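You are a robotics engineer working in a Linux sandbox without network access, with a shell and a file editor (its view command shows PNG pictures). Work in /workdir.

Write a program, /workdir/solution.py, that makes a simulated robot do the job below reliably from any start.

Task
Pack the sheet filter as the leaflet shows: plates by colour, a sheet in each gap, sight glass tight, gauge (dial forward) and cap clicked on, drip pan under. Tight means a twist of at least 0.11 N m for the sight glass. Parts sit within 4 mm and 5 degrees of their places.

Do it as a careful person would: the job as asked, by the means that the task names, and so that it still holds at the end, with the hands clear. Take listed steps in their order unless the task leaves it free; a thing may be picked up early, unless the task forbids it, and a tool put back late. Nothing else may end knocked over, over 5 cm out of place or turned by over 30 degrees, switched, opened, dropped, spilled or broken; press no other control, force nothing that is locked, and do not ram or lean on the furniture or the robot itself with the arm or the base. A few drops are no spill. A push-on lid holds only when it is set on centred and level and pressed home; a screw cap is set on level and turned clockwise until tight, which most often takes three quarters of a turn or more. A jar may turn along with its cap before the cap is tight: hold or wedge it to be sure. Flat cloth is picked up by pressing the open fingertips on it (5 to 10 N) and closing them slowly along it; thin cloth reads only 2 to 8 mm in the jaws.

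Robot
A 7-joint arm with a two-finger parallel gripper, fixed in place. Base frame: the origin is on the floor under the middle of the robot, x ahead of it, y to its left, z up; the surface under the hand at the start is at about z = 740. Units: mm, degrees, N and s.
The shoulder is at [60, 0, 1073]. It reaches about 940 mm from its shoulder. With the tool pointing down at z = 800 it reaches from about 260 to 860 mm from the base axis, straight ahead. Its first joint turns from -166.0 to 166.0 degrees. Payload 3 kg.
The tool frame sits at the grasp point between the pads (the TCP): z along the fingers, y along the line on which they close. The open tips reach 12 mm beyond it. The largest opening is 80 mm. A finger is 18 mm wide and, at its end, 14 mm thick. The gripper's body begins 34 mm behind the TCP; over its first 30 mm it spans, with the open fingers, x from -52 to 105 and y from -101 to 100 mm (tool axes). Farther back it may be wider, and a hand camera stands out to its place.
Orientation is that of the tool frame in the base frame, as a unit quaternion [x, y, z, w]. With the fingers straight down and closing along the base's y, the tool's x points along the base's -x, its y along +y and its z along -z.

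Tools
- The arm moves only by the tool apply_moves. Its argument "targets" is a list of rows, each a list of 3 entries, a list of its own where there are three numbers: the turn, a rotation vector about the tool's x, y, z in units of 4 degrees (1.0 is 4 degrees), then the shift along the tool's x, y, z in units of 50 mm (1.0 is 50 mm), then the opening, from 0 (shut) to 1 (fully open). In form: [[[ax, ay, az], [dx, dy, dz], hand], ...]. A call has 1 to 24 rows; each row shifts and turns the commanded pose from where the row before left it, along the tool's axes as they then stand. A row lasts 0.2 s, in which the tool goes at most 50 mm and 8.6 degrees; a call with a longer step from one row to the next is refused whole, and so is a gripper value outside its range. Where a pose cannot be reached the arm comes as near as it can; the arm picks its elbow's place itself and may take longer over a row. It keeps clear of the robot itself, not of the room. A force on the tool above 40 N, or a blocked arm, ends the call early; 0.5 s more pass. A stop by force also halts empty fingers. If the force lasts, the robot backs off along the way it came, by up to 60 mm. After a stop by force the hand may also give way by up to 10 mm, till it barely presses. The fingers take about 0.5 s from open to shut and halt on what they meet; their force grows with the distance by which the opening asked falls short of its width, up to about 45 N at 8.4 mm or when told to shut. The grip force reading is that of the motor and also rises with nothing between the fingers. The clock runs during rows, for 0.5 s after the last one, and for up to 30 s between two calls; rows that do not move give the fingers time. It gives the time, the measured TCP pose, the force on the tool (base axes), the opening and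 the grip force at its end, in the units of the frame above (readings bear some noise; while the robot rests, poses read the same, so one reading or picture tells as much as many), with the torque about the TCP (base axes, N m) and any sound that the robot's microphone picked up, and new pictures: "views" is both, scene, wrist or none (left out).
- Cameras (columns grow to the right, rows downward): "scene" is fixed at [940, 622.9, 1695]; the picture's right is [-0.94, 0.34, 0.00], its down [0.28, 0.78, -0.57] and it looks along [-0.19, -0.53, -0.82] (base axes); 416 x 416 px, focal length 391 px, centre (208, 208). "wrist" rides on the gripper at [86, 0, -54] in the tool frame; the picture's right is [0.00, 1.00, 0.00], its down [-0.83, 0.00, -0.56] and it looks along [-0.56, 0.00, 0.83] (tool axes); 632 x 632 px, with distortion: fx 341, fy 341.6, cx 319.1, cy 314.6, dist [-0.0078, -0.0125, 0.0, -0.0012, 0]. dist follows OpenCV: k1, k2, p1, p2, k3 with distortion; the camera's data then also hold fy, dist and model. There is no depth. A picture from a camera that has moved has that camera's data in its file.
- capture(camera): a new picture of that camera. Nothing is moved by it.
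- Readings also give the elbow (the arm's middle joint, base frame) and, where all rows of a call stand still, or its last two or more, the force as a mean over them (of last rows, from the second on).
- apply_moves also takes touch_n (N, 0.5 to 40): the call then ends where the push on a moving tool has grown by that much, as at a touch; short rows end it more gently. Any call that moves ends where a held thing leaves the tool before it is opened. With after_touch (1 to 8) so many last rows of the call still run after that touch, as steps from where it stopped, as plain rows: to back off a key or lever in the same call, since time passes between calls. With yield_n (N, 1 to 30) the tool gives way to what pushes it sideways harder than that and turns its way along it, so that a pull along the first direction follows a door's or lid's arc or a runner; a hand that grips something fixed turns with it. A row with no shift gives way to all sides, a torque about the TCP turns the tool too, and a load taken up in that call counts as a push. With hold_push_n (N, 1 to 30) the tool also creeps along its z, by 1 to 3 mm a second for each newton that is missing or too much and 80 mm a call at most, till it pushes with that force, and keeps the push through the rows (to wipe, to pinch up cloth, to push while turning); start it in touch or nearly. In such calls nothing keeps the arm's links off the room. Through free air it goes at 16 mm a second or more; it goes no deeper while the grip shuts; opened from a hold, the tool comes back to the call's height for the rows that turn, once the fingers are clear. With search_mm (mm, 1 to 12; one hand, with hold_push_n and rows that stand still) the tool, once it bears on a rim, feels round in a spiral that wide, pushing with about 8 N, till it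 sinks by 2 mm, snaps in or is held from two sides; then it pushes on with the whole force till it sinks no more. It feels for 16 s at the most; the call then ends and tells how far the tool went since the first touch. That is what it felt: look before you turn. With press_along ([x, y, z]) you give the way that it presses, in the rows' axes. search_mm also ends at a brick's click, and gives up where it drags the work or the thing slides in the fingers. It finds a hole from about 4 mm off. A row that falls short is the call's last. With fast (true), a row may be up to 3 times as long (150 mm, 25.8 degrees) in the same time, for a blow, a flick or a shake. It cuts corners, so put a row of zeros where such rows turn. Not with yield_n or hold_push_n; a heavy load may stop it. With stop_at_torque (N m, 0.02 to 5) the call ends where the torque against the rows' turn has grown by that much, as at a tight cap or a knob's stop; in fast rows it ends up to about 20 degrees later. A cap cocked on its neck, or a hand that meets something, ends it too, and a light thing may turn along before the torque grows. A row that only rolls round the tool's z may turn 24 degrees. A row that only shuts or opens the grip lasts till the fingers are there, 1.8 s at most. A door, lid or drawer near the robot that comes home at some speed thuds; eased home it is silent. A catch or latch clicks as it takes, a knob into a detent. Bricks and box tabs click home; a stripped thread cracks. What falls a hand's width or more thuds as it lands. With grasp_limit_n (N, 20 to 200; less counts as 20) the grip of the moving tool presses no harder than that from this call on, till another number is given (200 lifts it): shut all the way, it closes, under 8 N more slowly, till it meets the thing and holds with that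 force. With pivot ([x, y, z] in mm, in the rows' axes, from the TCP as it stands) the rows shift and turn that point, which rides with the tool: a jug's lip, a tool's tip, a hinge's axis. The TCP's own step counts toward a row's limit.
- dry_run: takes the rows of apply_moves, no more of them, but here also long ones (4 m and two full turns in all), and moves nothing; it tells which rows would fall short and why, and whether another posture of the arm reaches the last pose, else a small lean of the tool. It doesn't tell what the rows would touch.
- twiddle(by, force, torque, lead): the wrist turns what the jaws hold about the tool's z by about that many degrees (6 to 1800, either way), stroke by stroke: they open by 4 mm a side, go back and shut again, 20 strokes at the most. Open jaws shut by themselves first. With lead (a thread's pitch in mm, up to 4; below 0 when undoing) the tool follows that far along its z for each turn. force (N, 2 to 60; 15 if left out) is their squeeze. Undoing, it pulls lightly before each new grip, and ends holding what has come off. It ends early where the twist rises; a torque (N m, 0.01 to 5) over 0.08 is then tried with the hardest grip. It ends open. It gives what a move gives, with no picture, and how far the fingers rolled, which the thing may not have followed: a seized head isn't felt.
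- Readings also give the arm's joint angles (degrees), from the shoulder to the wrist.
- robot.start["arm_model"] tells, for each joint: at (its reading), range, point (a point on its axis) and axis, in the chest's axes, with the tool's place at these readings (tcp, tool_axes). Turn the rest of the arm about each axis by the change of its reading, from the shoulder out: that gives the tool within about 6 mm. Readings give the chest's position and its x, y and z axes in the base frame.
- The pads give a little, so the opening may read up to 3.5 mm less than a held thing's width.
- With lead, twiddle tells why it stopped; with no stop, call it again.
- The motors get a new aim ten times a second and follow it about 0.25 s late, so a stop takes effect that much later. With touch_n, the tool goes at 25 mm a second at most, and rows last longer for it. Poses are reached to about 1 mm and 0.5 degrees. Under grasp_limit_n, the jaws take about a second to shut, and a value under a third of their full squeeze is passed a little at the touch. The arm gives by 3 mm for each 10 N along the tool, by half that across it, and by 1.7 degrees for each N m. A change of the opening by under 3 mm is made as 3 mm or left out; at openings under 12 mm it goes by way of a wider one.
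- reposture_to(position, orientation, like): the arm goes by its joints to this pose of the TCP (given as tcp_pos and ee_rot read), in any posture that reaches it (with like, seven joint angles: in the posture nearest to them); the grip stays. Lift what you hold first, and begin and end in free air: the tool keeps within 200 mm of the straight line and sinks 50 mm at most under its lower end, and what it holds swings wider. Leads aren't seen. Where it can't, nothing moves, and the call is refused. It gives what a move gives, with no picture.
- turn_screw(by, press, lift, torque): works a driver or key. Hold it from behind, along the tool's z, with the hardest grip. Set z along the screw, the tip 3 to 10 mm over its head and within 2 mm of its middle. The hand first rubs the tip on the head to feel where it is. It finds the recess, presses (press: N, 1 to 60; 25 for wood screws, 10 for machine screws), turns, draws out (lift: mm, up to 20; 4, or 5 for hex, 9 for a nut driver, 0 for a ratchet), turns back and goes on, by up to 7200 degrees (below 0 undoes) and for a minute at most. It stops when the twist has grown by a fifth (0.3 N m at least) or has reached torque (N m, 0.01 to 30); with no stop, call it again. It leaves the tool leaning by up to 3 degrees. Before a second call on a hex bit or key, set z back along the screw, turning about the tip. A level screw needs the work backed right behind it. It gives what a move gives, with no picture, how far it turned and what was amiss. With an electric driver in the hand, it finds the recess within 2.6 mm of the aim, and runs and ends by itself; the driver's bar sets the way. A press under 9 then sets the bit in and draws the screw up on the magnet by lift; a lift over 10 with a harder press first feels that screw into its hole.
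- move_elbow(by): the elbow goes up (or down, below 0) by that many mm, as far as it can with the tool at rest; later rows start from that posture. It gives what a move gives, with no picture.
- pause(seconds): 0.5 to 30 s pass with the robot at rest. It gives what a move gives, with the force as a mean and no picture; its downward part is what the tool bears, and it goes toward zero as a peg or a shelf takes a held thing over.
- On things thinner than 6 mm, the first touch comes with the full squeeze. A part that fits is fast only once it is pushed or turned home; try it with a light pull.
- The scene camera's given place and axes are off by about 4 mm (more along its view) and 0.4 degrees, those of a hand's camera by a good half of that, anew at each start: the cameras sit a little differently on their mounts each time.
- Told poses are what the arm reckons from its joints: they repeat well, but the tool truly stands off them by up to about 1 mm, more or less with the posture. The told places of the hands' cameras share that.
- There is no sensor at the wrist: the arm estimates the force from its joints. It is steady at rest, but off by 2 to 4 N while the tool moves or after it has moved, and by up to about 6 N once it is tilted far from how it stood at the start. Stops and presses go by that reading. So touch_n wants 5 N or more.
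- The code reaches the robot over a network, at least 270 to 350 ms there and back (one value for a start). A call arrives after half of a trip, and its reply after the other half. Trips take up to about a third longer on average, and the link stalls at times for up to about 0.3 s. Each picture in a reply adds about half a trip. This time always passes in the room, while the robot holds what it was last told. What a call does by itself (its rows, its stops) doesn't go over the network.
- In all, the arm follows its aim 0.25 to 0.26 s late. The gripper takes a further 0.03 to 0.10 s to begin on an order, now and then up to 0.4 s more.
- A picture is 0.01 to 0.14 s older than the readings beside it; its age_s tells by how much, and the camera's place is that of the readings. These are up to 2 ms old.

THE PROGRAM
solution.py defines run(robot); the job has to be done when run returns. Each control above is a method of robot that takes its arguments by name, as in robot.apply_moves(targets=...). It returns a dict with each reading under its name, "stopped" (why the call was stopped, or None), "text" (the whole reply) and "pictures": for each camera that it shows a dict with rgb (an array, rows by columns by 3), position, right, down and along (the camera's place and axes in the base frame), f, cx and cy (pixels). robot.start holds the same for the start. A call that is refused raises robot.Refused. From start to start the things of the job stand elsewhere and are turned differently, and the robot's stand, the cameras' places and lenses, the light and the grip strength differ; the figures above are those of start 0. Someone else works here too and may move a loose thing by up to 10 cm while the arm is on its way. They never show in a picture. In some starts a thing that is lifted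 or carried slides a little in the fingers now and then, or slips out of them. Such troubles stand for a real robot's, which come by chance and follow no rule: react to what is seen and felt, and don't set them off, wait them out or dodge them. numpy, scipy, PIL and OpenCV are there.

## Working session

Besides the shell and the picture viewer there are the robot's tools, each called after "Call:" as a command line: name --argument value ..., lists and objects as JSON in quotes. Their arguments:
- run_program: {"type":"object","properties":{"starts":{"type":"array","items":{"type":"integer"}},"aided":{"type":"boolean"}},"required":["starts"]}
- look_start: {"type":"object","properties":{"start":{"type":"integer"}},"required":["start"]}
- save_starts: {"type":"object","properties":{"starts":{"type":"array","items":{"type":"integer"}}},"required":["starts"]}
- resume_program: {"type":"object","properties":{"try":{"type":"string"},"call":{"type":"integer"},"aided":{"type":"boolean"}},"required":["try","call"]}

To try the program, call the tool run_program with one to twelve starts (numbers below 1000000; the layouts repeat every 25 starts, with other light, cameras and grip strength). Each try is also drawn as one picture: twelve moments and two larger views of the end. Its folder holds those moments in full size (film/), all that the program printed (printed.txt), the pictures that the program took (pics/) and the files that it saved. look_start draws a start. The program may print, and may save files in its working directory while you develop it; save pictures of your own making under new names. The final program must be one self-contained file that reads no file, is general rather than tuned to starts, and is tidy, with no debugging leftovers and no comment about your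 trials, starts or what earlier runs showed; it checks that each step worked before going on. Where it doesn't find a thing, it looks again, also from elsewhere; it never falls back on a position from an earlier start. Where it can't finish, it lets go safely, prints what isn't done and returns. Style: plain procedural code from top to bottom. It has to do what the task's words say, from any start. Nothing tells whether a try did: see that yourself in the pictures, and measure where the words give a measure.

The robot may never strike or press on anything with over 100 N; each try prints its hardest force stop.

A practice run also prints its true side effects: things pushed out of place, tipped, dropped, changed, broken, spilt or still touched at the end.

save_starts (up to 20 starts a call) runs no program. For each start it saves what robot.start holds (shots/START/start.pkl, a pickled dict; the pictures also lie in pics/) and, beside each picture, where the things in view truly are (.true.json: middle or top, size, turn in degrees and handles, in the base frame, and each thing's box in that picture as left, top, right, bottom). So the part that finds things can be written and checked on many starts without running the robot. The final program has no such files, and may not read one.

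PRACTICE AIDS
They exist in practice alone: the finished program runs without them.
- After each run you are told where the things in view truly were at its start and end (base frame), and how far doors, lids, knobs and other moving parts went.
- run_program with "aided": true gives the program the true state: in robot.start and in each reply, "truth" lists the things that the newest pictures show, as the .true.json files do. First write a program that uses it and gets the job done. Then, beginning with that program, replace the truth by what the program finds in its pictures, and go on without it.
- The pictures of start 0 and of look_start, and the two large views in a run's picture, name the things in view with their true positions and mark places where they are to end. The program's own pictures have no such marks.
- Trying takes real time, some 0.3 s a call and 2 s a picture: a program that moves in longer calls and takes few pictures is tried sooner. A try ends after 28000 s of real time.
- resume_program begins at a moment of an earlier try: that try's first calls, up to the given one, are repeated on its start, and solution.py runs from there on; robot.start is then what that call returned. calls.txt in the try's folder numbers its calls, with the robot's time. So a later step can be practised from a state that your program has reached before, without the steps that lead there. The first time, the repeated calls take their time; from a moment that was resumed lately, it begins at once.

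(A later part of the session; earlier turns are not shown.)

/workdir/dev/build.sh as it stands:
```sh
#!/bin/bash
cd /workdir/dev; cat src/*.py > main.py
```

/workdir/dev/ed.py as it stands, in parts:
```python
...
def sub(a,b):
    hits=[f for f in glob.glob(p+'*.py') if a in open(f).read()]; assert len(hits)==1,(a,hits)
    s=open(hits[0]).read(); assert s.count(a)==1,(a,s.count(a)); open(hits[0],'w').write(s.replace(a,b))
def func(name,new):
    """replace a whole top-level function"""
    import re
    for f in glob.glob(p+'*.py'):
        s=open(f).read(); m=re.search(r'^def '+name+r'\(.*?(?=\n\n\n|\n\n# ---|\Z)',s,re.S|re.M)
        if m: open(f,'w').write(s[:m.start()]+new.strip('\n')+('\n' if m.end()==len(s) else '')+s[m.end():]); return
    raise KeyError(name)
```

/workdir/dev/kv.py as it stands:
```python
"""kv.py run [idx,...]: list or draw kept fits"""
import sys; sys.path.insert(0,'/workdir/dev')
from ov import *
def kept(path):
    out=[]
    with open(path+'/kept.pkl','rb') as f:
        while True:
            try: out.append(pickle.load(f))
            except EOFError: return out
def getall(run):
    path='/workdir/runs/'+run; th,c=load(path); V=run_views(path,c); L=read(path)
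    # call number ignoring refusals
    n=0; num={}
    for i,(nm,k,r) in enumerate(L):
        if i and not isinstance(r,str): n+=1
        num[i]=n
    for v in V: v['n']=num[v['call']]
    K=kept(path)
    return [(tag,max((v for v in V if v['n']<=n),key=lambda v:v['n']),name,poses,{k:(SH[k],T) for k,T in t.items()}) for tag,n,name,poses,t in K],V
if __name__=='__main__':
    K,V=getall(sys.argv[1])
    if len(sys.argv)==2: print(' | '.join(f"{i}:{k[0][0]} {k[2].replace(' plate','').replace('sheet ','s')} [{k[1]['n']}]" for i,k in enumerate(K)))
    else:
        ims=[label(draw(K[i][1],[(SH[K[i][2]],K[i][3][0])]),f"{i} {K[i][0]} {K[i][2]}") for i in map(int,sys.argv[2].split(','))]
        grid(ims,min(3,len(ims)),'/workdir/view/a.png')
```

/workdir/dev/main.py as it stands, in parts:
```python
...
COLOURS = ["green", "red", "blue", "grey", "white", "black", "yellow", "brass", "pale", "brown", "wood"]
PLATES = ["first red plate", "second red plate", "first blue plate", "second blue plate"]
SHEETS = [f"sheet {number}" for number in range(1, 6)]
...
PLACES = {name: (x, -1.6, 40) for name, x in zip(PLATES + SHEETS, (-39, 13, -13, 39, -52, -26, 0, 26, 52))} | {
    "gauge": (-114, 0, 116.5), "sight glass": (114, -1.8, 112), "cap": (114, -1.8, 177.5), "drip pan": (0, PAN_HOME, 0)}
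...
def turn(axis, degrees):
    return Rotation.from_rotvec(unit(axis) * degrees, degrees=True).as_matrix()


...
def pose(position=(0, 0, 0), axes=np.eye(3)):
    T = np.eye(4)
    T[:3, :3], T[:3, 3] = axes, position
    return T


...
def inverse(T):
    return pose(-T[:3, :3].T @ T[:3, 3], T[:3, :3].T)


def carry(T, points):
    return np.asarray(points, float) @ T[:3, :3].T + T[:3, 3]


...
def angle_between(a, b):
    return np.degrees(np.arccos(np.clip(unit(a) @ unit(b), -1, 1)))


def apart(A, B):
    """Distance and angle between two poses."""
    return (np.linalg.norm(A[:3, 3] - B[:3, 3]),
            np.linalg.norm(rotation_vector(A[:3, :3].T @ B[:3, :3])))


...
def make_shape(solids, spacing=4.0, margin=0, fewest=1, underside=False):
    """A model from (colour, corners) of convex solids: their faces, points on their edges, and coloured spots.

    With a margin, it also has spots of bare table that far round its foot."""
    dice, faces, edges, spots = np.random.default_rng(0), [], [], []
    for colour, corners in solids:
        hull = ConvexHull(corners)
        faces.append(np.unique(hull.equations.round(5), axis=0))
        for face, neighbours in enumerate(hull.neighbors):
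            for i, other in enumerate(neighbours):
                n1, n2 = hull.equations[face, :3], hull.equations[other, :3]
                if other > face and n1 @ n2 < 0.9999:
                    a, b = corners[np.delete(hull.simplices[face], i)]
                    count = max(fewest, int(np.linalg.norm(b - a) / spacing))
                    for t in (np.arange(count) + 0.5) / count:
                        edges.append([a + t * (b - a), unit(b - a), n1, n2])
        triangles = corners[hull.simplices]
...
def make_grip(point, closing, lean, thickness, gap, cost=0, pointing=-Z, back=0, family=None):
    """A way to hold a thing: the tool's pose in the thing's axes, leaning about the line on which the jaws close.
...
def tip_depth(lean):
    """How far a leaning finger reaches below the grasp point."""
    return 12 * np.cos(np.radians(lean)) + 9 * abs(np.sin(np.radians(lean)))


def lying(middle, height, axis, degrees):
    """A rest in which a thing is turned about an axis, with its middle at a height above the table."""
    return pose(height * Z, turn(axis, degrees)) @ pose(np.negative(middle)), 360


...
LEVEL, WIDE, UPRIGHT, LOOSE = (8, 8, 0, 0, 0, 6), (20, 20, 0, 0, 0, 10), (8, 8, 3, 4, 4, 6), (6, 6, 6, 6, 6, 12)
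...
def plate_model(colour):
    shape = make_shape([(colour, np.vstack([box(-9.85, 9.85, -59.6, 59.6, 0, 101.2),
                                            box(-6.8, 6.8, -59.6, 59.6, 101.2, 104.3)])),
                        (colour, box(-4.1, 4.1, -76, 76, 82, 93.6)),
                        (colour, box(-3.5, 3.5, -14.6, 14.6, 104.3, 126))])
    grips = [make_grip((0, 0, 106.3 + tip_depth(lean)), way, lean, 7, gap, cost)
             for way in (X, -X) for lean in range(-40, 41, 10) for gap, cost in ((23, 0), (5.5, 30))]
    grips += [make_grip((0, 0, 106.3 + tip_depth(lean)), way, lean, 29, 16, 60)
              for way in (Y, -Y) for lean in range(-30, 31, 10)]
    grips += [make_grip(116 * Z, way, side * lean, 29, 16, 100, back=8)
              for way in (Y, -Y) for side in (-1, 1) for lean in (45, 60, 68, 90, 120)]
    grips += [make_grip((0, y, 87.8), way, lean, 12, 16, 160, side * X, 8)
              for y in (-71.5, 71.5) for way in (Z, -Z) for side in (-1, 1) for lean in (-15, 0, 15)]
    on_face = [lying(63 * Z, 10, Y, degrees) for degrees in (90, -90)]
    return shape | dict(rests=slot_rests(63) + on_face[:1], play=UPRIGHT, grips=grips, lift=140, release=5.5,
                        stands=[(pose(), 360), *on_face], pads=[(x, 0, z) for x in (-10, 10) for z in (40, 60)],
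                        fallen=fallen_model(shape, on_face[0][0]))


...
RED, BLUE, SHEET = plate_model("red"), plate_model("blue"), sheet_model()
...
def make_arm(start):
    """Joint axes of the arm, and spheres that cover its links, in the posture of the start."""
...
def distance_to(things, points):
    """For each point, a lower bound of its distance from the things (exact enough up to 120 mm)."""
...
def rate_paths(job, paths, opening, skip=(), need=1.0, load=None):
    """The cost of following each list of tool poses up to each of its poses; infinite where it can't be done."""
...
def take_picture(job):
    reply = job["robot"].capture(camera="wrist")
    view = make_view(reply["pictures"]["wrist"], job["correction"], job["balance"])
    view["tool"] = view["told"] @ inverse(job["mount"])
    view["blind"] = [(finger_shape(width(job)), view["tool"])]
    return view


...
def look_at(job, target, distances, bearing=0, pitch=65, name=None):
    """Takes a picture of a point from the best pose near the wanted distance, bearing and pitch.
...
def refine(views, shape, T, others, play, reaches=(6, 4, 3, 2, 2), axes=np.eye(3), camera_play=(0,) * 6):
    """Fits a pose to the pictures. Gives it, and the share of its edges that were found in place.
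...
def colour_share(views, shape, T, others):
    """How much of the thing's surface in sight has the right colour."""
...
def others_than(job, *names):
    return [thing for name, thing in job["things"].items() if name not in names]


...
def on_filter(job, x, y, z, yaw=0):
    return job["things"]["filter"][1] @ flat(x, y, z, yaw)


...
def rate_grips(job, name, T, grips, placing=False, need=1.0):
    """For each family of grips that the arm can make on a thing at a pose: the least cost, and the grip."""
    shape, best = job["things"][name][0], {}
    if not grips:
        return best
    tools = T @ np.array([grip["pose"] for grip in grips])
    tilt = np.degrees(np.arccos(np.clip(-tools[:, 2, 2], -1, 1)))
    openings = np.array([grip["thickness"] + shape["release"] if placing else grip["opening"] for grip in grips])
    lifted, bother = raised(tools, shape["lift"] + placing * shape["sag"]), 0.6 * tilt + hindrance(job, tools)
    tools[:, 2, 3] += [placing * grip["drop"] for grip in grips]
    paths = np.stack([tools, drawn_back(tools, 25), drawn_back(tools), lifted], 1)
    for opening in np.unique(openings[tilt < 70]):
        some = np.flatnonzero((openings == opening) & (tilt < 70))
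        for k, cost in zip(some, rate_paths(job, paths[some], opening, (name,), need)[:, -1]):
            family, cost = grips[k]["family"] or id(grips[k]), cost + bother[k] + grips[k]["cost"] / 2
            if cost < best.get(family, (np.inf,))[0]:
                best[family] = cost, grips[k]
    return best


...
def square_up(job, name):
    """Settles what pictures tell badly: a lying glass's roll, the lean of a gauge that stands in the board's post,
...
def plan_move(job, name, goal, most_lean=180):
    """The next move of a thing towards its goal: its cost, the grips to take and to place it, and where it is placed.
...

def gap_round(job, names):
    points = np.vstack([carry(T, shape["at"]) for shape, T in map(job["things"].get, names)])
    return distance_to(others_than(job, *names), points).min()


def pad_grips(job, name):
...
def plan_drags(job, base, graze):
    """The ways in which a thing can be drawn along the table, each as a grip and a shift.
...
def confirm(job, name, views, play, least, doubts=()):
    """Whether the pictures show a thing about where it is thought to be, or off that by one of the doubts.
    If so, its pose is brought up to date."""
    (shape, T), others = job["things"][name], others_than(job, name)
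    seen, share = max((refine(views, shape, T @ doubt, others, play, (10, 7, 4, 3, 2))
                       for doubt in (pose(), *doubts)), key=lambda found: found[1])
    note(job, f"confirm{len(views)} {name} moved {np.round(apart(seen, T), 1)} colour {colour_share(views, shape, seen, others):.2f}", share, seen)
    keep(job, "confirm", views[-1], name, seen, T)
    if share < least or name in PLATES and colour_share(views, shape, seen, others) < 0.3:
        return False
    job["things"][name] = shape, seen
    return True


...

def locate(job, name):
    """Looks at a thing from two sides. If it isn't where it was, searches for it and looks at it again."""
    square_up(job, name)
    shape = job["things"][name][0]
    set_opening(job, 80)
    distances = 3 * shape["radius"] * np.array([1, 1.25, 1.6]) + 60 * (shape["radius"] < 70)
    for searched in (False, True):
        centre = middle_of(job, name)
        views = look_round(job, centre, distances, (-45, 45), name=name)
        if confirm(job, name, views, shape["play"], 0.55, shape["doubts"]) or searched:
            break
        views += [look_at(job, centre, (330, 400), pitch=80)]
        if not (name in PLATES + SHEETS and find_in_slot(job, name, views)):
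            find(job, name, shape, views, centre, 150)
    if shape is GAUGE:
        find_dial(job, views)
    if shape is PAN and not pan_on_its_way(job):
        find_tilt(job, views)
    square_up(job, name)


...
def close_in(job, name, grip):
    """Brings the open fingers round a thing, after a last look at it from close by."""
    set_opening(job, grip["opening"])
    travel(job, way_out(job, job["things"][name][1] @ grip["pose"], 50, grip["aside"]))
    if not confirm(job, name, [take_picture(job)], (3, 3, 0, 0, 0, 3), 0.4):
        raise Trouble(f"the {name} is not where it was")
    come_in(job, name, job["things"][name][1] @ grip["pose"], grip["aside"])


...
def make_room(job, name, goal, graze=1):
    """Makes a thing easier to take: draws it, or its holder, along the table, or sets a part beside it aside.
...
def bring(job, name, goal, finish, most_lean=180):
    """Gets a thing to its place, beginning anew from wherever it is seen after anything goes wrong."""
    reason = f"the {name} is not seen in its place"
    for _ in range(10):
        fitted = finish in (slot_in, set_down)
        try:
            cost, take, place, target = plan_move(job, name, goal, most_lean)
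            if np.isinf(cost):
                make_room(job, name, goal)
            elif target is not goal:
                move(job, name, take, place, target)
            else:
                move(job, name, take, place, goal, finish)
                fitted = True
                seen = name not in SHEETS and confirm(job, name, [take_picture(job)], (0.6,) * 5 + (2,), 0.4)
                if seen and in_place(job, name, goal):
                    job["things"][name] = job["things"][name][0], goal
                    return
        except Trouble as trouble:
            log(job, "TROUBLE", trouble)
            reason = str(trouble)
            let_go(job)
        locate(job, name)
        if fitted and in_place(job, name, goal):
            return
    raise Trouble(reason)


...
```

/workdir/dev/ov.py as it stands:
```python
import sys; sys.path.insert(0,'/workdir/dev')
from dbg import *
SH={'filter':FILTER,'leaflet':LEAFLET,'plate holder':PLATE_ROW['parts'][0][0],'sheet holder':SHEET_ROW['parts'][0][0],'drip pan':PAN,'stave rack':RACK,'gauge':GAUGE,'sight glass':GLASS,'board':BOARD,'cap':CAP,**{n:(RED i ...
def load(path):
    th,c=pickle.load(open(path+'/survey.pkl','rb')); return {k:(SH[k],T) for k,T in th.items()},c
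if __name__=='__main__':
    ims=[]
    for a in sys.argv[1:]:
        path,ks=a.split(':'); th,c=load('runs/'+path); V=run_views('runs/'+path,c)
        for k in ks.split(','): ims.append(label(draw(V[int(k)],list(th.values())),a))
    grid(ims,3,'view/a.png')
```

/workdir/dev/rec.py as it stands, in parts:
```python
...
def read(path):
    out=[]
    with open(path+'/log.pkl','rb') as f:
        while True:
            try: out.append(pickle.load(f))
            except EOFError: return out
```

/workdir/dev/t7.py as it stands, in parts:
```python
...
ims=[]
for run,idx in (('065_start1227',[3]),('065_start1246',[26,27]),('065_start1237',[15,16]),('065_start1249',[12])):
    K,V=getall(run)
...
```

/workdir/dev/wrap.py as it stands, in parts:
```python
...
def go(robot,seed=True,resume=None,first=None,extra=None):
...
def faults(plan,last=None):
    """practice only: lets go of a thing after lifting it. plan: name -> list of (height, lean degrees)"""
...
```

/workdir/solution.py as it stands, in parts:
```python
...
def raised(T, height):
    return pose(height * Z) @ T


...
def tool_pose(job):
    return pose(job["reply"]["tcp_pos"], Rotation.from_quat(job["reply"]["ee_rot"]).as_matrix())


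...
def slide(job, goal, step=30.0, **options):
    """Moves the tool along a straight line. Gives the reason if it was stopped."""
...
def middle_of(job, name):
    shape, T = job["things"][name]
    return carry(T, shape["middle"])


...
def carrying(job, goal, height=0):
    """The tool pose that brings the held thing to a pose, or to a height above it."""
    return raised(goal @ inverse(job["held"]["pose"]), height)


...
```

View /workdir/view/a.png

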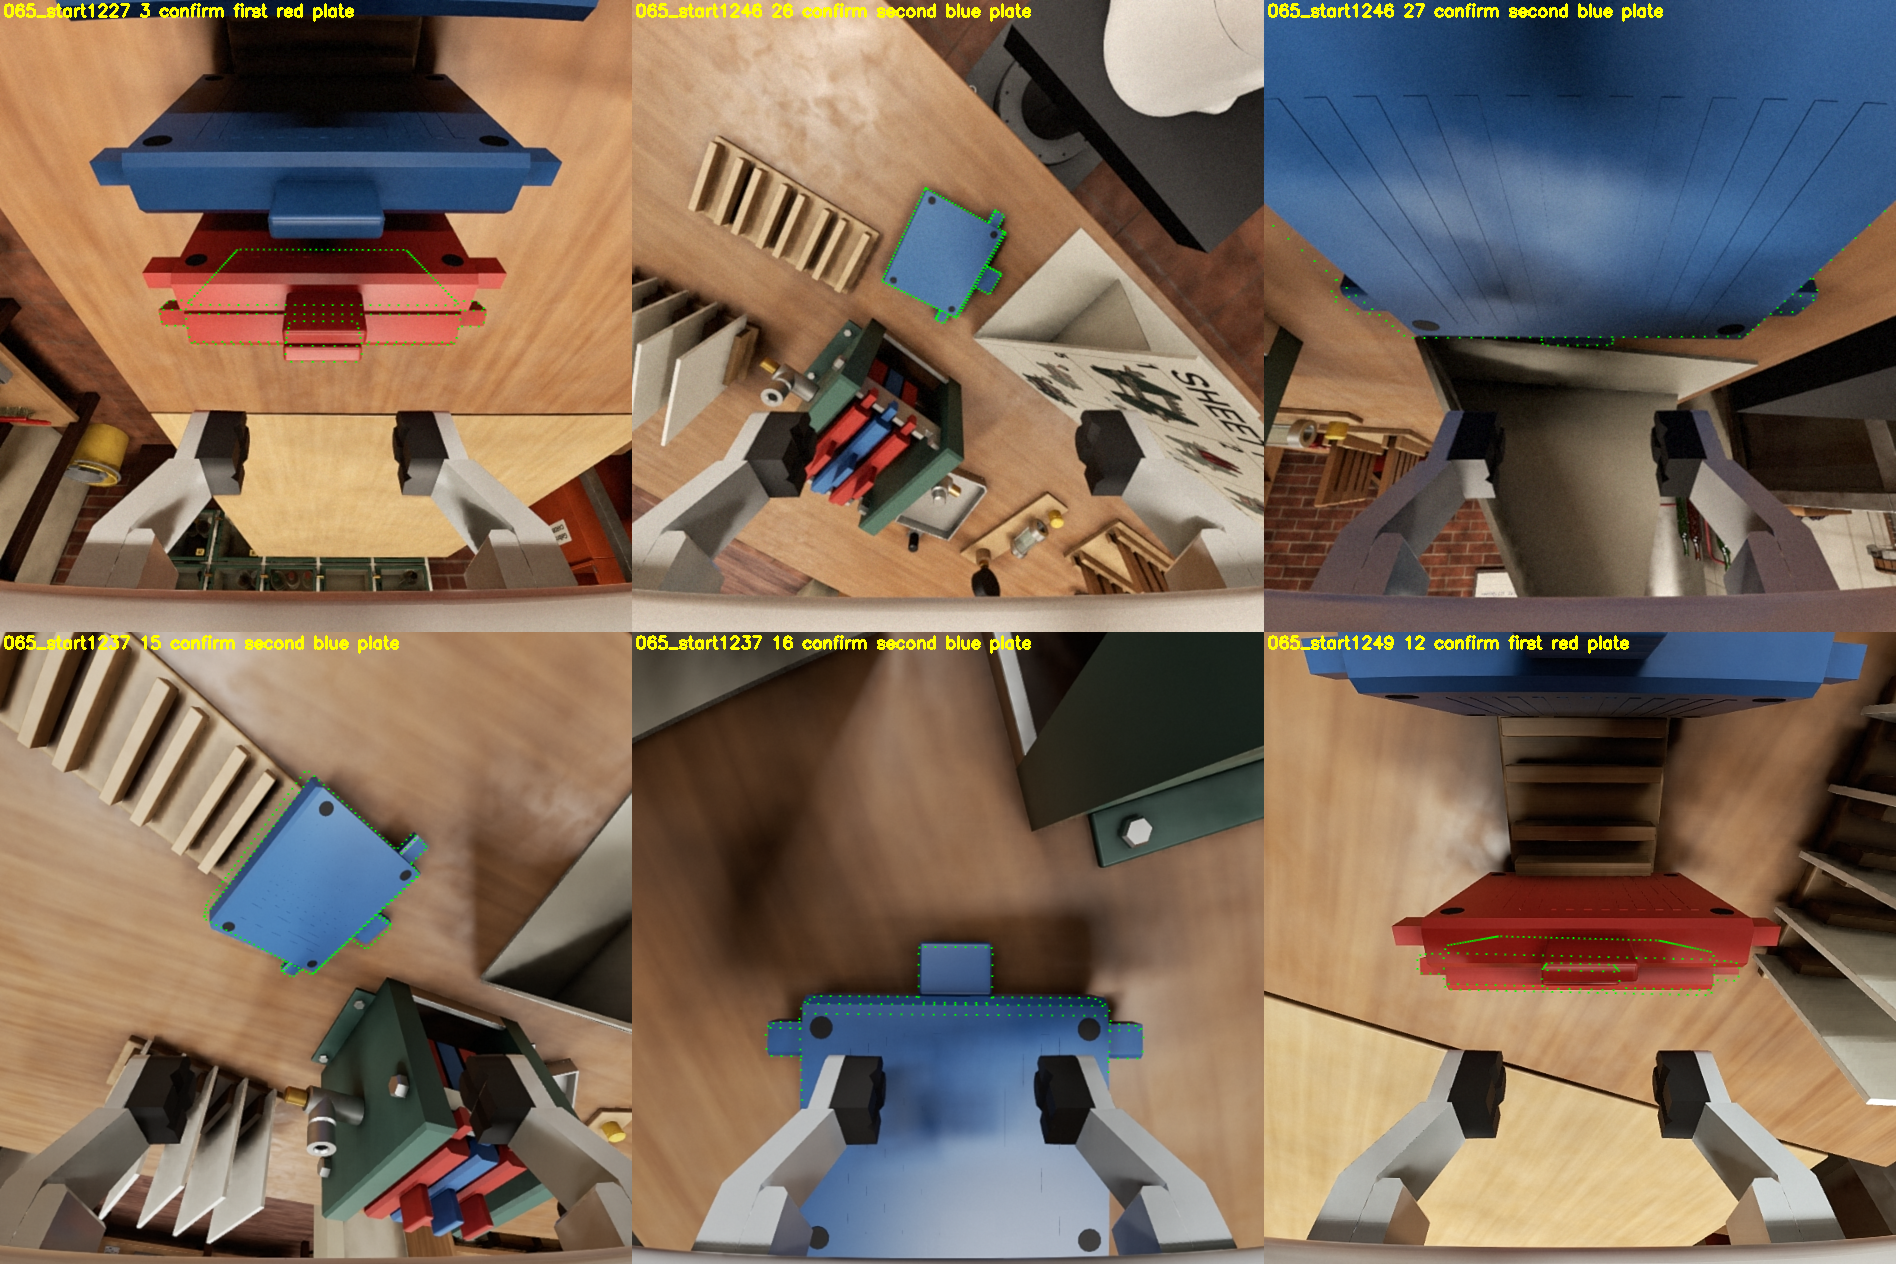

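```bash
cd /workdir; cat > dev/t8.py <<'E'
import sys; sys.path.insert(0,'/workdir/dev')
from kv import *
import time
def rel(th,T):
    L=inverse(th['filter'][1])@T; return f"{carry(L,116*Z).round(1)} foot {L[:3,3].round(1)} tilt {angle_between(L[:3,2],Z):.1f}"
for run,idx in (('065_start1237',[14,15,17]),('065_start1230',None),('065_start1234',None)):
    K,V=getall(run)
    if idx is None: idx=[i for i,k in enumerate(K) if k[2]=='second blue plate' and k[0]=='confirm' and abs(angle_between(k[3][0][:3,2],Z)-100)<30][:5]
    for i in idx:
        tag,v,name,poses,th=K[i]; j=[id(x) for x in V].index(id(v)); views=V[j-1:j+1]; others=[t for n,t in th.items() if n!=name]
        T=poses[1]; print(run,i,'from',rel(th,T))
        for k in range(4):
            T,s=refine(views,SH[name],T,others,UPRIGHT,(10,7,4,3,2)); print('   ',round(s,2),rel(th,T))
        T,s=refine(views,SH[name],poses[1],others,(8,8,8,8,8,8),(10,7,4,3,2)); print('  loose',round(s,2),rel(th,T))
print('neighbours')
for run in ('065_start1243','065_start1227','065_start1249','065_start1234','065_start1246','065_start1237'):
    K,V=getall(run); tag,v,name,poses,th=K[1]; j=[id(x) for x in V].index(id(v))
    for views,lab in ((V[j-1:j+2],'far'),(V[j+2:j+4],'near')):
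      out=[]
      for other in PLATES[1:]:
        others=[t for n,t in th.items() if n not in (other,name)]
        r=[refine(views,SH[other],th[other][1]@pose(axes=turn(Y,a)),others,UPRIGHT,(10,7,4,3,2)) for a in (0,-9,9)]
        T,s=max(r,key=lambda f:f[1]); out.append(f"{[round(float(f[1]),2) for f in r]} {np.round(apart(T,th[other][1]),1)}")
      print(run,lab,*out)
E
python3 dev/t8.py
```

```text
065_start1237 14 from [-85.5 115.3   4.5] foot [-192.   149.4   35.3] tilt 105.4
    0.84 [-85.8 114.8   5. ] foot [-192.7  148.5   34.9] tilt 104.9
    0.83 [-85.8 114.8   5.1] foot [-192.7  148.5   34.9] tilt 104.9
    0.84 [-85.8 114.8   5.1] foot [-192.7  148.5   34.9] tilt 104.9
    0.83 [-85.8 114.8   5.1] foot [-192.7  148.5   34.9] tilt 104.9
  loose 0.83 [-85.8 114.8   5.1] foot [-192.7  148.5   34.9] tilt 104.9
065_start1237 15 from [-124.4  125.8    6.4] foot [-231.3  159.5   36.3] tilt 104.9
    0.61 [-123.   124.6   11.2] foot [-232.1  158.8   30.9] tilt 99.8
    0.62 [-123.   124.5   11.4] foot [-232.1  158.8   30.7] tilt 99.6
    0.63 [-123.   124.5   11.3] foot [-232.1  158.9   30.7] tilt 99.6
    0.62 [-123.   124.5   11.4] foot [-232.1  158.9   30.7] tilt 99.6
  loose 0.61 [-123.   124.6   11.3] foot [-232.1  158.8   30.8] tilt 99.7
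065_start1237 17 from [-122.6  125.6   11.2] foot [-231.4  160.8   30.9] tilt 99.8
    0.61 [-123.4  123.8   11.1] foot [-232.4  158.1   30.8] tilt 99.7
    0.6 [-123.4  123.8   11.1] foot [-232.4  158.1   30.8] tilt 99.8
    0.6 [-123.4  123.8   11.2] foot [-232.4  158.1   30.8] tilt 99.7
    0.6 [-123.4  123.8   11.2] foot [-232.4  158.2   30.7] tilt 99.7
  loose 0.61 [-123.3  123.8   11.2] foot [-232.4  158.2   30.7] tilt 99.7
065_start1230 18 from [-69.3  99.5   5.1] foot [-175.1  130.    41.8] tilt 108.4
    0.79 [-69.7 100.4   7.7] foot [-175.8  130.1   44. ] tilt 108.2
    0.79 [-69.7 100.4   7.8] foot [-175.8  130.1   44.1] tilt 108.2
    0.79 [-69.7 100.4   7.9] foot [-175.9  130.1   44. ] tilt 108.2
    0.79 [-69.7 100.4   7.8] foot [-175.9  130.1   44. ] tilt 108.2
  loose 0.8 [-69.7 100.4   7.8] foot [-175.8  130.1   44.1] tilt 108.2
065_start1230 19 from [-89.2  95.    7.7] foot [-195.3  124.7   44. ] tilt 108.2
    0.37 [-87.6  98.    6.9] foot [-191.9  124.3   50.2] tilt 111.9
    0.39 [-87.6  98.2   7.1] foot [-191.9  124.4   50.6] tilt 112.0
    0.39 [-87.6  98.2   7.1] foot [-191.9  124.4   50.6] tilt 112.0
    0.39 [-87.6  98.1   7. ] foot [-191.9  124.4   50.5] tilt 112.0
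  loose 0.37 [-87.6  98.1   7.1] foot [-191.9  124.4   50.5] tilt 112.0
065_start1230 20 from [-76.4  97.1   5.8] foot [-180.8  121.6   49.9] tilt 112.3
    0.78 [-76.5  97.1   7.9] foot [-183.1  121.7   46.3] tilt 109.4
    0.78 [-76.4  97.1   7.8] foot [-183.1  121.7   46.2] tilt 109.3
    0.78 [-76.4  97.1   7.8] foot [-183.1  121.7   46.2] tilt 109.3
    0.79 [-76.4  97.1   7.8] foot [-183.1  121.7   46.2] tilt 109.3
  loose 0.78 [-76.5  97.1   7.8] foot [-183.1  121.7   46.2] tilt 109.3
065_start1230 21 from [-91.  111.4   7.9] foot [-197.7  135.9   46.3] tilt 109.4
    0.42 [-90.1 113.1  11.2] foot [-196.6  133.4   52.3] tilt 110.8
    0.41 [-90.1 113.2  11.4] foot [-196.6  133.4   52.9] tilt 111.0
    0.41 [-90.2 113.3  11.4] foot [-196.5  133.5   53.1] tilt 111.0
    0.4 [-90.2 113.2  11.4] foot [-196.6  133.5   53. ] tilt 111.0
  loose 0.41 [-90.1 113.2  11.4] foot [-196.5  133.4   52.9] tilt 111.0
065_start1230 22 from [-77.9 110.4   4.9] foot [-182.2  131.3   51.1] tilt 113.5
    0.81 [-78.  110.7   5.1] foot [-182.1  131.1   52.1] tilt 113.9
    0.81 [-78.  110.7   5.1] foot [-182.1  131.1   52.2] tilt 113.9
    0.81 [-78.  110.7   5.1] foot [-182.1  131.1   52.2] tilt 113.9
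    0.81 [-78.  110.7   5.1] foot [-182.1  131.1   52.2] tilt 113.9
  loose 0.81 [-78.  110.7   5.1] foot [-182.1  131.1   52.2] tilt 113.9
065_start1234 22 from [-333.4   90.2   10.5] foot [-223.6  124.9   24. ] tilt 96.7
    0.49 [-332.5   87.2   19.2] foot [-221.8  120.7   28.8] tilt 94.8
    0.66 [-331.5   83.6   30.6] foot [-221.6  120.5   34.4] tilt 91.9
    0.73 [-331.    83.1   31.6] foot [-221.4  120.9   36.3] tilt 92.3
    0.73 [-331.    83.    31.6] foot [-221.4  120.9   36.3] tilt 92.3
  loose 0.53 [-332.1   85.6   23.6] foot [-221.7  120.5   30.8] tilt 93.6
065_start1234 23 from [-333.4   90.2   14.3] foot [-223.6  124.9   27.8] tilt 96.7
    0.39 [-331.9   85.9   20.5] foot [-221.7  120.8   30.3] tilt 94.8
    0.45 [-332.9   84.9   24.4] foot [-222.7  121.    27.2] tilt 91.4
    0.45 [-333.    84.5   24.9] foot [-223.   121.1   26.7] tilt 90.9
    0.46 [-333.    84.5   24.9] foot [-223.   121.1   26.7] tilt 90.9
  loose 0.39 [-332.1   85.8   21. ] foot [-221.8  120.8   30.1] tilt 94.5
065_start1234 24 from [-333.4   90.2   14.3] foot [-223.6  124.9   27.8] tilt 96.7
    0.69 [-331.6   83.6   30.6] foot [-221.8  120.8   34.6] tilt 92.0
    0.75 [-331.1   83.1   31.4] foot [-221.7  121.1   36.6] tilt 92.6
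    0.76 [-331.1   83.1   31.4] foot [-221.7  121.2   36.7] tilt 92.6
    0.76 [-331.1   83.1   31.4] foot [-221.7  121.2   36.7] tilt 92.6
  loose 0.75 [-331.1   83.2   31.3] foot [-221.6  120.9   36.5] tilt 92.6
065_start1234 25 from [-331.6   83.6   30.6] foot [-221.8  120.8   34.6] tilt 92.0
    0.64 [-330.9   82.9   31.6] foot [-221.4  120.8   36.9] tilt 92.6
    0.64 [-330.9   82.9   31.7] foot [-221.3  120.7   37.1] tilt 92.7
    0.65 [-330.9   83.    31.7] foot [-221.3  120.7   37.1] tilt 92.7
    0.65 [-330.9   83.    31.7] foot [-221.3  120.7   37.1] tilt 92.7
  loose 0.66 [-330.9   82.9   31.7] foot [-221.3  120.7   37. ] tilt 92.6
065_start1234 26 from [-331.6   83.6   30.6] foot [-221.8  120.8   34.6] tilt 92.0
    0.74 [-331.    83.7   30.5] foot [-221.6  121.9   36.7] tilt 93.1
    0.74 [-330.9   83.7   30.4] foot [-221.6  121.9   36.7] tilt 93.1
    0.74 [-331.    83.6   30.6] foot [-221.6  121.9   36.7] tilt 93.0
    0.74 [-330.9   83.7   30.5] foot [-221.6  121.9   36.7] tilt 93.1
  loose 0.74 [-331.    83.6   30.6] foot [-221.6  121.8   36.7] tilt 93.0
neighbours
065_start1243 far [0.69, 0.36, 0.83] [1.7 8.9] [0.89, 0.53, 0.38] [0.5 0.2] [0.93, 0.34, 0.36] [0.5 0.3]
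065_start1243 near [0.47, 0.33, 0.83] [2.1 9.6] [0.9, 0.34, 0.27] [0.5 0.2] [0.94, 0.3, 0.3] [0.7 0.3]
065_start1227 far [0.74, 0.51, 0.28] [1.8 3.4] [0.88, 0.3, 0.36] [0.4 0.2] [0.88, 0.32, 0.31] [0.6 0.4]
065_start1227 near [0.58, 0.43, 0.27] [2.5 2.7] [0.83, 0.25, 0.25] [1.  0.1] [0.8, 0.32, 0.18] [1.4 0.2]
065_start1249 far [0.65, 0.35, 0.81] [2.2 8.7] [0.87, 0.52, 0.39] [2.  0.4] [0.94, 0.35, 0.4] [1.5 0.3]
065_start1249 near [0.43, 0.33, 0.8] [2.5 9.7] [0.91, 0.47, 0.3] [0.3 0.1] [0.88, 0.23, 0.23] [0.6 0.2]
065_start1234 far [0.53, 0.35, 0.76] [2.9 9.6] [0.88, 0.48, 0.37] [1.3 0.1] [0.86, 0.43, 0.32] [0.8 0.3]
065_start1234 near [0.45, 0.33, 0.76] [2.6 9.7] [0.84, 0.4, 0.36] [0.7 0.2] [0.94, 0.36, 0.26] [0.5 0.1]
065_start1246 far [0.83, 0.4, 0.31] [0.8 0.3] [0.81, 0.34, 0.35] [1.3 0.3] [0.9, 0.36, 0.34] [0.8 0.6]
065_start1246 near [0.81, 0.2, 0.25] [0.9 0.1] [0.88, 0.36, 0.51] [0.6 0.2] [0.0, 0.34, 0.0] [ 3.  10.1]
065_start1237 far [0.84, 0.48, 0.34] [1.2 0.1] [0.87, 0.35, 0.39] [0.7 0.5] [0.91, 0.38, 0.33] [0.4 0.3]
065_start1237 near [0.85, 0.24, 0.34] [1.5 0.2] [0.89, 0.23, 0.24] [0.3 0.1] [0.89, 0.36, 0.3] [0.6 0.3]
```

```bash
cd /workdir; cat > dev/t8.py <<'E'
import sys; sys.path.insert(0,'/workdir/dev')
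from kv import *
import time
def rel(th,T):
    L=inverse(th['filter'][1])@T; return f"{carry(L,116*Z).round(1)} foot {L[:3,3].round(1)} tilt {angle_between(L[:3,2],Z):.1f}"
D=[pose()]+[pose(s*8*a) for a in (X,Y,Z) for s in (-1,1)]+[pose(z*Z,turn(Y,s*9))@pose(-z*Z) for z in (0,116) for s in (-1,1)]
for run,idx in (('065_start1237',[14,15,17]),('065_start1230',[18,19,20,21]),('065_start1234',[22,24]),('065_start1246',[20,21,22]),('065_start1249',[11,13])):
    K,V=getall(run)
    for i in idx:
        tag,v,name,poses,th=K[i]; j=[id(x) for x in V].index(id(v)); views=V[j-1:j+1]; others=[t for n,t in th.items() if n!=name]
        t=time.time(); r=[refine(views,SH[name],poses[1]@d,others,UPRIGHT,(10,7,4,3,2)) for d in D]
        T,s=max(r,key=lambda f:f[1]); print(run,i,' '.join(f"{f[1]:.2f}" for f in r),rel(th,T),f"{time.time()-t:.1f}s")
E
python3 dev/t8.py
```

```text
065_start1237 14 0.84 0.82 0.85 0.84 0.83 0.66 0.49 0.58 0.75 0.65 0.61 [-85.8 114.8   4.9] foot [-192.7  148.5   34.8] tilt 105.0 0.4s
065_start1237 15 0.61 0.61 0.80 0.61 0.55 0.33 0.78 0.71 0.61 0.81 0.62 [-122.2  124.7    5.7] foot [-228.5  158.2   38. ] tilt 106.2 0.3s
065_start1237 17 0.61 0.60 0.79 0.57 0.59 0.44 0.78 0.53 0.62 0.79 0.60 [-122.4  124.3    5.9] foot [-228.6  158.1   38. ] tilt 106.1 0.3s
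065_start1230 18 0.79 0.78 0.79 0.79 0.80 0.60 0.44 0.77 0.80 0.55 0.78 [-70.2 100.4   5.5] foot [-174.1  129.8   47.8] tilt 111.4 0.4s
065_start1230 19 0.37 0.33 0.45 0.24 0.20 0.33 0.55 0.27 0.30 0.38 0.30 [-75.9  97.4  11.6] foot [-187.1  121.6   34.2] tilt 101.2 0.4s
065_start1230 20 0.78 0.78 0.79 0.79 0.79 0.79 0.41 0.46 0.80 0.59 0.56 [-76.7  97.    5.3] foot [-180.9  121.6   50.1] tilt 112.7 0.4s
065_start1230 21 0.42 0.27 0.38 0.19 0.28 0.34 0.58 0.34 0.33 0.36 0.26 [-77.5 110.4  11.7] foot [-188.1  132.5   38.6] tilt 103.5 0.4s
065_start1234 22 0.49 0.71 0.45 0.48 0.42 0.46 0.47 0.71 0.41 0.49 0.57 [-331.1   83.3   31. ] foot [-221.4  120.5   35.7] tilt 92.3 0.3s
065_start1234 24 0.69 0.69 0.52 0.47 0.69 0.48 0.48 0.74 0.46 0.53 0.48 [-331.2   83.2   31.4] foot [-221.6  121.    36.4] tilt 92.5 0.3s
065_start1246 20 0.88 0.87 0.88 0.87 0.88 0.84 0.48 0.83 0.87 0.86 0.81 [-36.6 202.5   4.3] foot [-145.7  179.2   36.1] tilt 105.9 0.4s
065_start1246 21 0.27 0.28 0.15 0.31 0.17 0.32 0.10 0.31 0.18 0.21 0.29 [-11.6 181.5   1. ] foot [-118.8  159.2   39.2] tilt 109.2 0.4s
065_start1246 22 0.84 0.84 0.77 0.84 0.84 0.55 0.69 0.83 0.84 0.76 0.80 [-12.5 197.9   9.8] foot [-125.1  170.4    8.4] tilt 89.3 0.4s
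065_start1249 11 0.76 0.45 0.35 0.50 0.52 0.53 0.57 0.33 0.42 0.75 0.77 [-362.3   89.3  106.4] foot [-411.1   67.4    3.4] tilt 27.5 0.3s
065_start1249 13 0.75 0.44 0.44 0.48 0.52 0.74 0.59 0.33 0.38 0.75 0.78 [-362.3   89.3  105.9] foot [-410.9   67.3    2.9] tilt 27.4 0.3s
```

```bash
cd /workdir; cp -r dev/src dev/src_v3; cat dev/ed.py; cat > dev/e4.py <<'E'
import sys; sys.path.insert(0,'/workdir/dev'); from ed import *
sub('''    grips += [make_grip((0, 0, 106.3 + tip_depth(lean)), way, lean, 29, 16, 60)
              for way in (Y, -Y) for lean in range(-30, 31, 10)]
    grips += [make_grip(116 * Z, way, side * lean, 29, 16, 100, back=8)
              for way in (Y, -Y) for side in (-1, 1) for lean in (45, 60, 68, 90, 120)]
    grips += [make_grip((0, y, 87.8), way, lean, 12, 16, 160, side * X, 8)
              for y in (-71.5, 71.5) for way in (Z, -Z) for side in (-1, 1) for lean in (-15, 0, 15)]
    on_face = [lying(63 * Z, 10, Y, degrees) for degrees in (90, -90)]
''','''    grips += [make_grip((x, 0, 106.3 + tip_depth(lean)), way, lean, 29, 16, 60 + 5 * abs(x))
              for x in (0, -7, 7) for way in (Y, -Y) for lean in range(-30, 31, 10)]
    grips += [make_grip(z * Z, way, side * lean, 29, 16, 100, back=8) for way in (Y, -Y) for side in (-1, 1)
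              for lean, z in ((45, 117), (60, 117.5), (68, 117.5), (80, 118), (90, 118), (105, 120), (120, 122))]
    grips += [make_grip((0, y, 87.8), way, lean, 12, 16, 160, side * X, 8)
              for y in (-72.5, 72.5) for way in (Z, -Z) for side in (-1, 1) for lean in (-15, 0, 15)]
    on_face = [lying(63 * Z, 10, Y, degrees) for degrees in (90, -90)]
    shape["doubts"] = [pose(shift * axis) for axis in (X, Y, Z) for shift in (-8, 8)]
    shape["doubts"] += [pose(z * Z, turn(Y, degrees)) @ pose(-z * Z) for z in (0, 116) for degrees in (-9, 9)]
''')
sub('''    if share < least or name in PLATES and colour_share(views, shape, seen, others) < 0.3:''',
'''    if share < least or name in PLATES and share < 0.75 and colour_share(views, shape, seen, others) < 0.3:''')
sub('''def locate(job, name):
    """Looks at a thing from two sides. If it isn't where it was, searches for it and looks at it again."""
    square_up(job, name)
    shape = job["things"][name][0]
''','''def locate(job, name):
    """Looks at a thing from two sides. If it isn't where it was, searches for it and looks at it again.

    A plate that has fallen may have knocked the plates that still wait in the holder."""
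    square_up(job, name)
    shape, least = job["things"][name][0], 0.65 if name in PLATES else 0.55
''')
sub('''        if confirm(job, name, views, shape["play"], 0.55, shape["doubts"]) or searched:
            break
        views += [look_at(job, centre, (330, 400), pitch=80)]
''','''        if confirm(job, name, views, shape["play"], least, shape["doubts"]) or searched:
            break
        views += [look_at(job, centre, (330, 400), pitch=80)]
        for other in PLATES[PLATES.index(name) + 1:] if name in PLATES else ():
            confirm(job, other, views, shape["play"], least, shape["doubts"])
''')
sub('''    if not confirm(job, name, [take_picture(job)], (3, 3, 0, 0, 0, 3), 0.4):
''','''    fallen = name in PLATES and angle_between(job["things"][name][1][:3, 2], Z) > 5
    if not confirm(job, name, [take_picture(job)], (3, 3, 3 * fallen, 0, 0, 3), 0.4):
''')
sub('''    """For each family of grips that the arm can make on a thing at a pose: the least cost, and the grip."""''',
'''    """For each family of grips that the arm can make on a thing at a pose: the least cost, and the grip.

    Where a plate leans on another, the fingers must not shut on both tabs."""''')
sub('''        some = np.flatnonzero((openings == opening) & (tilt < 70))
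''','''        some = np.flatnonzero((openings == opening) & (tilt < 70))
        if name in PLATES and opening > 40:
            some = some[np.isfinite(rate_paths(job, paths[some, :1], 22, (name,), need)[:, 0])]
''')
sub('''def gap_round(job, names):
    points = np.vstack([carry(T, shape["at"]) for shape, T in map(job["things"].get, names)])
    return distance_to(others_than(job, *names), points).min()
''','''def gap_round(job, names):
    groups = [job["things"][name] for name in names], others_than(job, *names)
    return min(distance_to(some, np.vstack([carry(T, shape["at"]) for shape, T in others])).min()
               for some, others in (groups, groups[::-1]))
''')
sub("    for _ in range(10):\n        fitted","    for _ in range(12):\n        fitted")
E
python3 dev/e4.py && sh dev/build.sh; cat > dev/t9.py <<'E'
import sys; sys.path.insert(0,'/workdir/dev')
from kv import *
import time, main, io
class R: txt=sys.stdout; n=0
main.keep=lambda *a: None
def mkjob(run,i):
    K,V=getall(run); tag,v,name,poses,th=K[i]; L=read('/workdir/runs/'+run)
    job=dict(robot=R,arm=make_arm(L[0][2]),things=dict(th),homes={},held=None,hindered=[],floor=740,left=list(PLACES)[list(PLACES).index(name):])
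    job['things'][name]=SH[name],poses[0]
    return job,name,K,V
if __name__=='__main__':
  for run,i in (('065_start1227',2),('065_start1249',11)):
    job,name,K,V=mkjob(run,i); j=[id(x) for x in V].index(id(K[i][1]))
    for other in PLATES[1:]: confirm(job,other,V[j-4:j-1],UPRIGHT,0.65,RED['doubts'])
    c,t,p,g=plan_move(job,name,on_filter(job,*PLACES[name]),40); print(c,t and (t['pose'][:3,3],t['lean'],t['opening']))
    print(confirm(job,name,[K[i+1][1]],(3,3,3,0,0,3),0.4))
  main.drag=lambda job,name,grip,shift: print('drag',name,(inverse(on_filter(job,0,0,0))[:3,:3]@shift).round())
  for run,i in (('065_start1230',18),('065_start1237',14),('065_start1246',20),('065_start1246',23)):
    job,name,K,V=mkjob(run,i); t0=time.time(); goal=on_filter(job,*PLACES[name])
    c,t,p,g=plan_move(job,name,goal,40); print(run,c,t and (t['pose'][:3,3],t['lean'],t['opening']),'gap',gap_round(job,[name]))
    print([(inverse(on_filter(job,0,0,0))[:3,:3]@s).round()[:2].tolist() for g,s in plan_drags(job,name,1)])
    if np.isinf(c): make_room(job,name,goal)
    print(round(time.time()-t0),'s')
E
python3 dev/t9.py
```

```text
p='/workdir/dev/src/'
import glob
def sub(a,b):
    hits=[f for f in glob.glob(p+'*.py') if a in open(f).read()]; assert len(hits)==1,(a,hits)
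    s=open(hits[0]).read(); assert s.count(a)==1,(a,s.count(a)); open(hits[0],'w').write(s.replace(a,b))
def func(name,new):
    """replace a whole top-level function"""
    import re
    for f in glob.glob(p+'*.py'):
        s=open(f).read(); m=re.search(r'^def '+name+r'\(.*?(?=\n\n\n|\n\n# ---|\Z)',s,re.S|re.M)
        if m: open(f,'w').write(s[:m.start()]+new.strip('\n')+('\n' if m.end()==len(s) else '')+s[m.end():]); return
    raise KeyError(name)
confirm3 second red plate moved [1.8 3.4] colour 0.95 0.78 [-243.9  131.7   10. ] yaw 0.3 tilt 3.4
confirm3 first blue plate moved [0.4 0.2] colour 0.76 0.89 [-192.5  131.2   10. ] yaw 0.1 tilt 0.1
confirm3 second blue plate moved [0.6 0.4] colour 0.79 0.89 [-142.2  132.    10.5] yaw 0.3 tilt 0.4
plan first red plate: direct 150 best 150 of 1 here 4 there 72
149.92674692652284 (array([ -7.        ,   0.        , 119.68052664]), 10, 45)
confirm1 first red plate moved [0.7 0.1] colour 0.24 0.94 [-294.9  132.2   18.4] yaw 0.1 tilt 22.2
True
confirm3 second red plate moved [ 1.4 10.5] colour 0.10 0.28 [-313.4  108.3    8.8] yaw 24.7 tilt 10.5
confirm3 first blue plate moved [0.8 0.2] colour 0.77 0.86 [-268.6  129.8   10. ] yaw 24.1 tilt 0.2
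confirm3 second blue plate moved [0.9 0.3] colour 0.73 0.92 [-222.7  150.2   10.4] yaw 24.2 tilt 0.3
plan first red plate: direct 106 best 106 of 1 here 32 there 66
106.23757177504768 (array([  0.        ,   0.        , 121.19230485]), 30, 45)
confirm1 first red plate moved [1.9 1.4] colour 0.99 0.27 [-411.6   68.2    3.6] yaw 22.7 tilt 27.0
False
plan second blue plate: direct inf best inf of 1 here 0 there 53
065_start1230 inf None gap -2.9877942270378295
[[10.0, 39.0], [5.0, 19.0]]
drag second blue plate [-39. -10.   0.]
5 s
plan second blue plate: direct inf best inf of 1 here 0 there 56
065_start1237 inf None gap -3.8098297283062035
[[28.0, 28.0], [10.0, 39.0], [-10.0, -39.0], [14.0, -14.0], [19.0, -5.0], [19.0, 5.0], [14.0, 14.0], [5.0, 19.0], [-5.0, -19.0], [5.0, -19.0]]
drag second blue plate [19.  5.  0.]
5 s
plan second blue plate: direct inf best inf of 1 here 0 there 56
065_start1246 inf None gap -0.13686574896039438
[[20.0, -35.0], [35.0, -20.0], [40.0, 0.0], [35.0, 20.0], [20.0, 35.0], [-0.0, 40.0], [10.0, -17.0], [17.0, -10.0], [20.0, 0.0], [17.0, 10.0], [10.0, 17.0], [-0.0, 20.0]]
drag second blue plate [ 35. -20.   0.]
5 s
plan second blue plate: direct inf best inf of 1 here 0 there 56
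065_start1246 inf None gap 19.258174427892328
[[0.0, -40.0], [20.0, -35.0], [35.0, -20.0], [40.0, 0.0], [35.0, 20.0], [20.0, 35.0], [-0.0, 40.0], [-20.0, 35.0], [0.0, -20.0], [10.0, -17.0], [17.0, -10.0], [20.0, 0.0], [17.0, 10.0], [10.0, 17.0], [-0.0, 20.0], [-10.0, 17.0], [-17.0, 10.0], [-10.0, -17.0]]
drag second blue plate [  0. -20.   0.]
5 s
```

```bash
cd /workdir; cat > dev/e4.py <<'E'
import sys; sys.path.insert(0,'/workdir/dev'); from ed import *
func('openness','''
def openness(job, name):
    """How clear of the others a thing lies, how much room the hand has over it, and how well it is within reach."""
    shape, T = job["things"][name]
    reach = np.linalg.norm((middle_of(job, name) - job["arm"]["point"][0])[:2])
    overhead = distance_to(others_than(job, name), carry(raised(T, 60), shape["at"])).mean()
    return min(gap_round(job, [name]), 20) + 0.3 * overhead - 0.1 * abs(reach - 480)
''')
E
python3 dev/e4.py && sh dev/build.sh; sed -i "s/^  for run,i in (('065_start1227',2),('065_start1249',11)):/  for run,i in ():/" dev/t9.py; python3 dev/t9.py | grep -v "^\[\|^plan"; cat > dev/topplesol.py <<'E'
import sys,os; sys.path.insert(0,'/workdir/dev')
from wrap import *
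import numpy as np
def askew(x,deg):
    def act(job):
        T=main.tool_pose(job)@job['held']['pose']
        main.slide(job,main.carrying(job,T@main.pose((x,0,110),main.turn(main.Y,deg))@main.pose((0,0,-110))))
    return act
def run(robot):
    s=int(os.getcwd().split('start')[-1].split('_')[0]); r=np.random.default_rng(s)
    plan={n:[(100,askew(r.uniform(-4,4),r.choice([-1,1])*r.uniform(3,8)))] for n in ('first red plate','second blue plate')}
    faults(plan,last='second blue plate')
    go(robot,seed=True)
E
cp dev/topplesol.py solution.py; ls dev/surveys | grep -c "12[2-4]"
```

```text
065_start1230 inf None gap -2.9877942270378295
drag second blue plate [-39. -10.   0.]
5 s
065_start1237 inf None gap -3.8098297283062035
drag second blue plate [28. 28.  0.]
5 s
065_start1246 inf None gap -0.13686574896039438
drag second blue plate [ 35. -20.   0.]
5 s
065_start1246 inf None gap 19.258174427892328
drag second blue plate [  0. -20.   0.]
5 s
12
```

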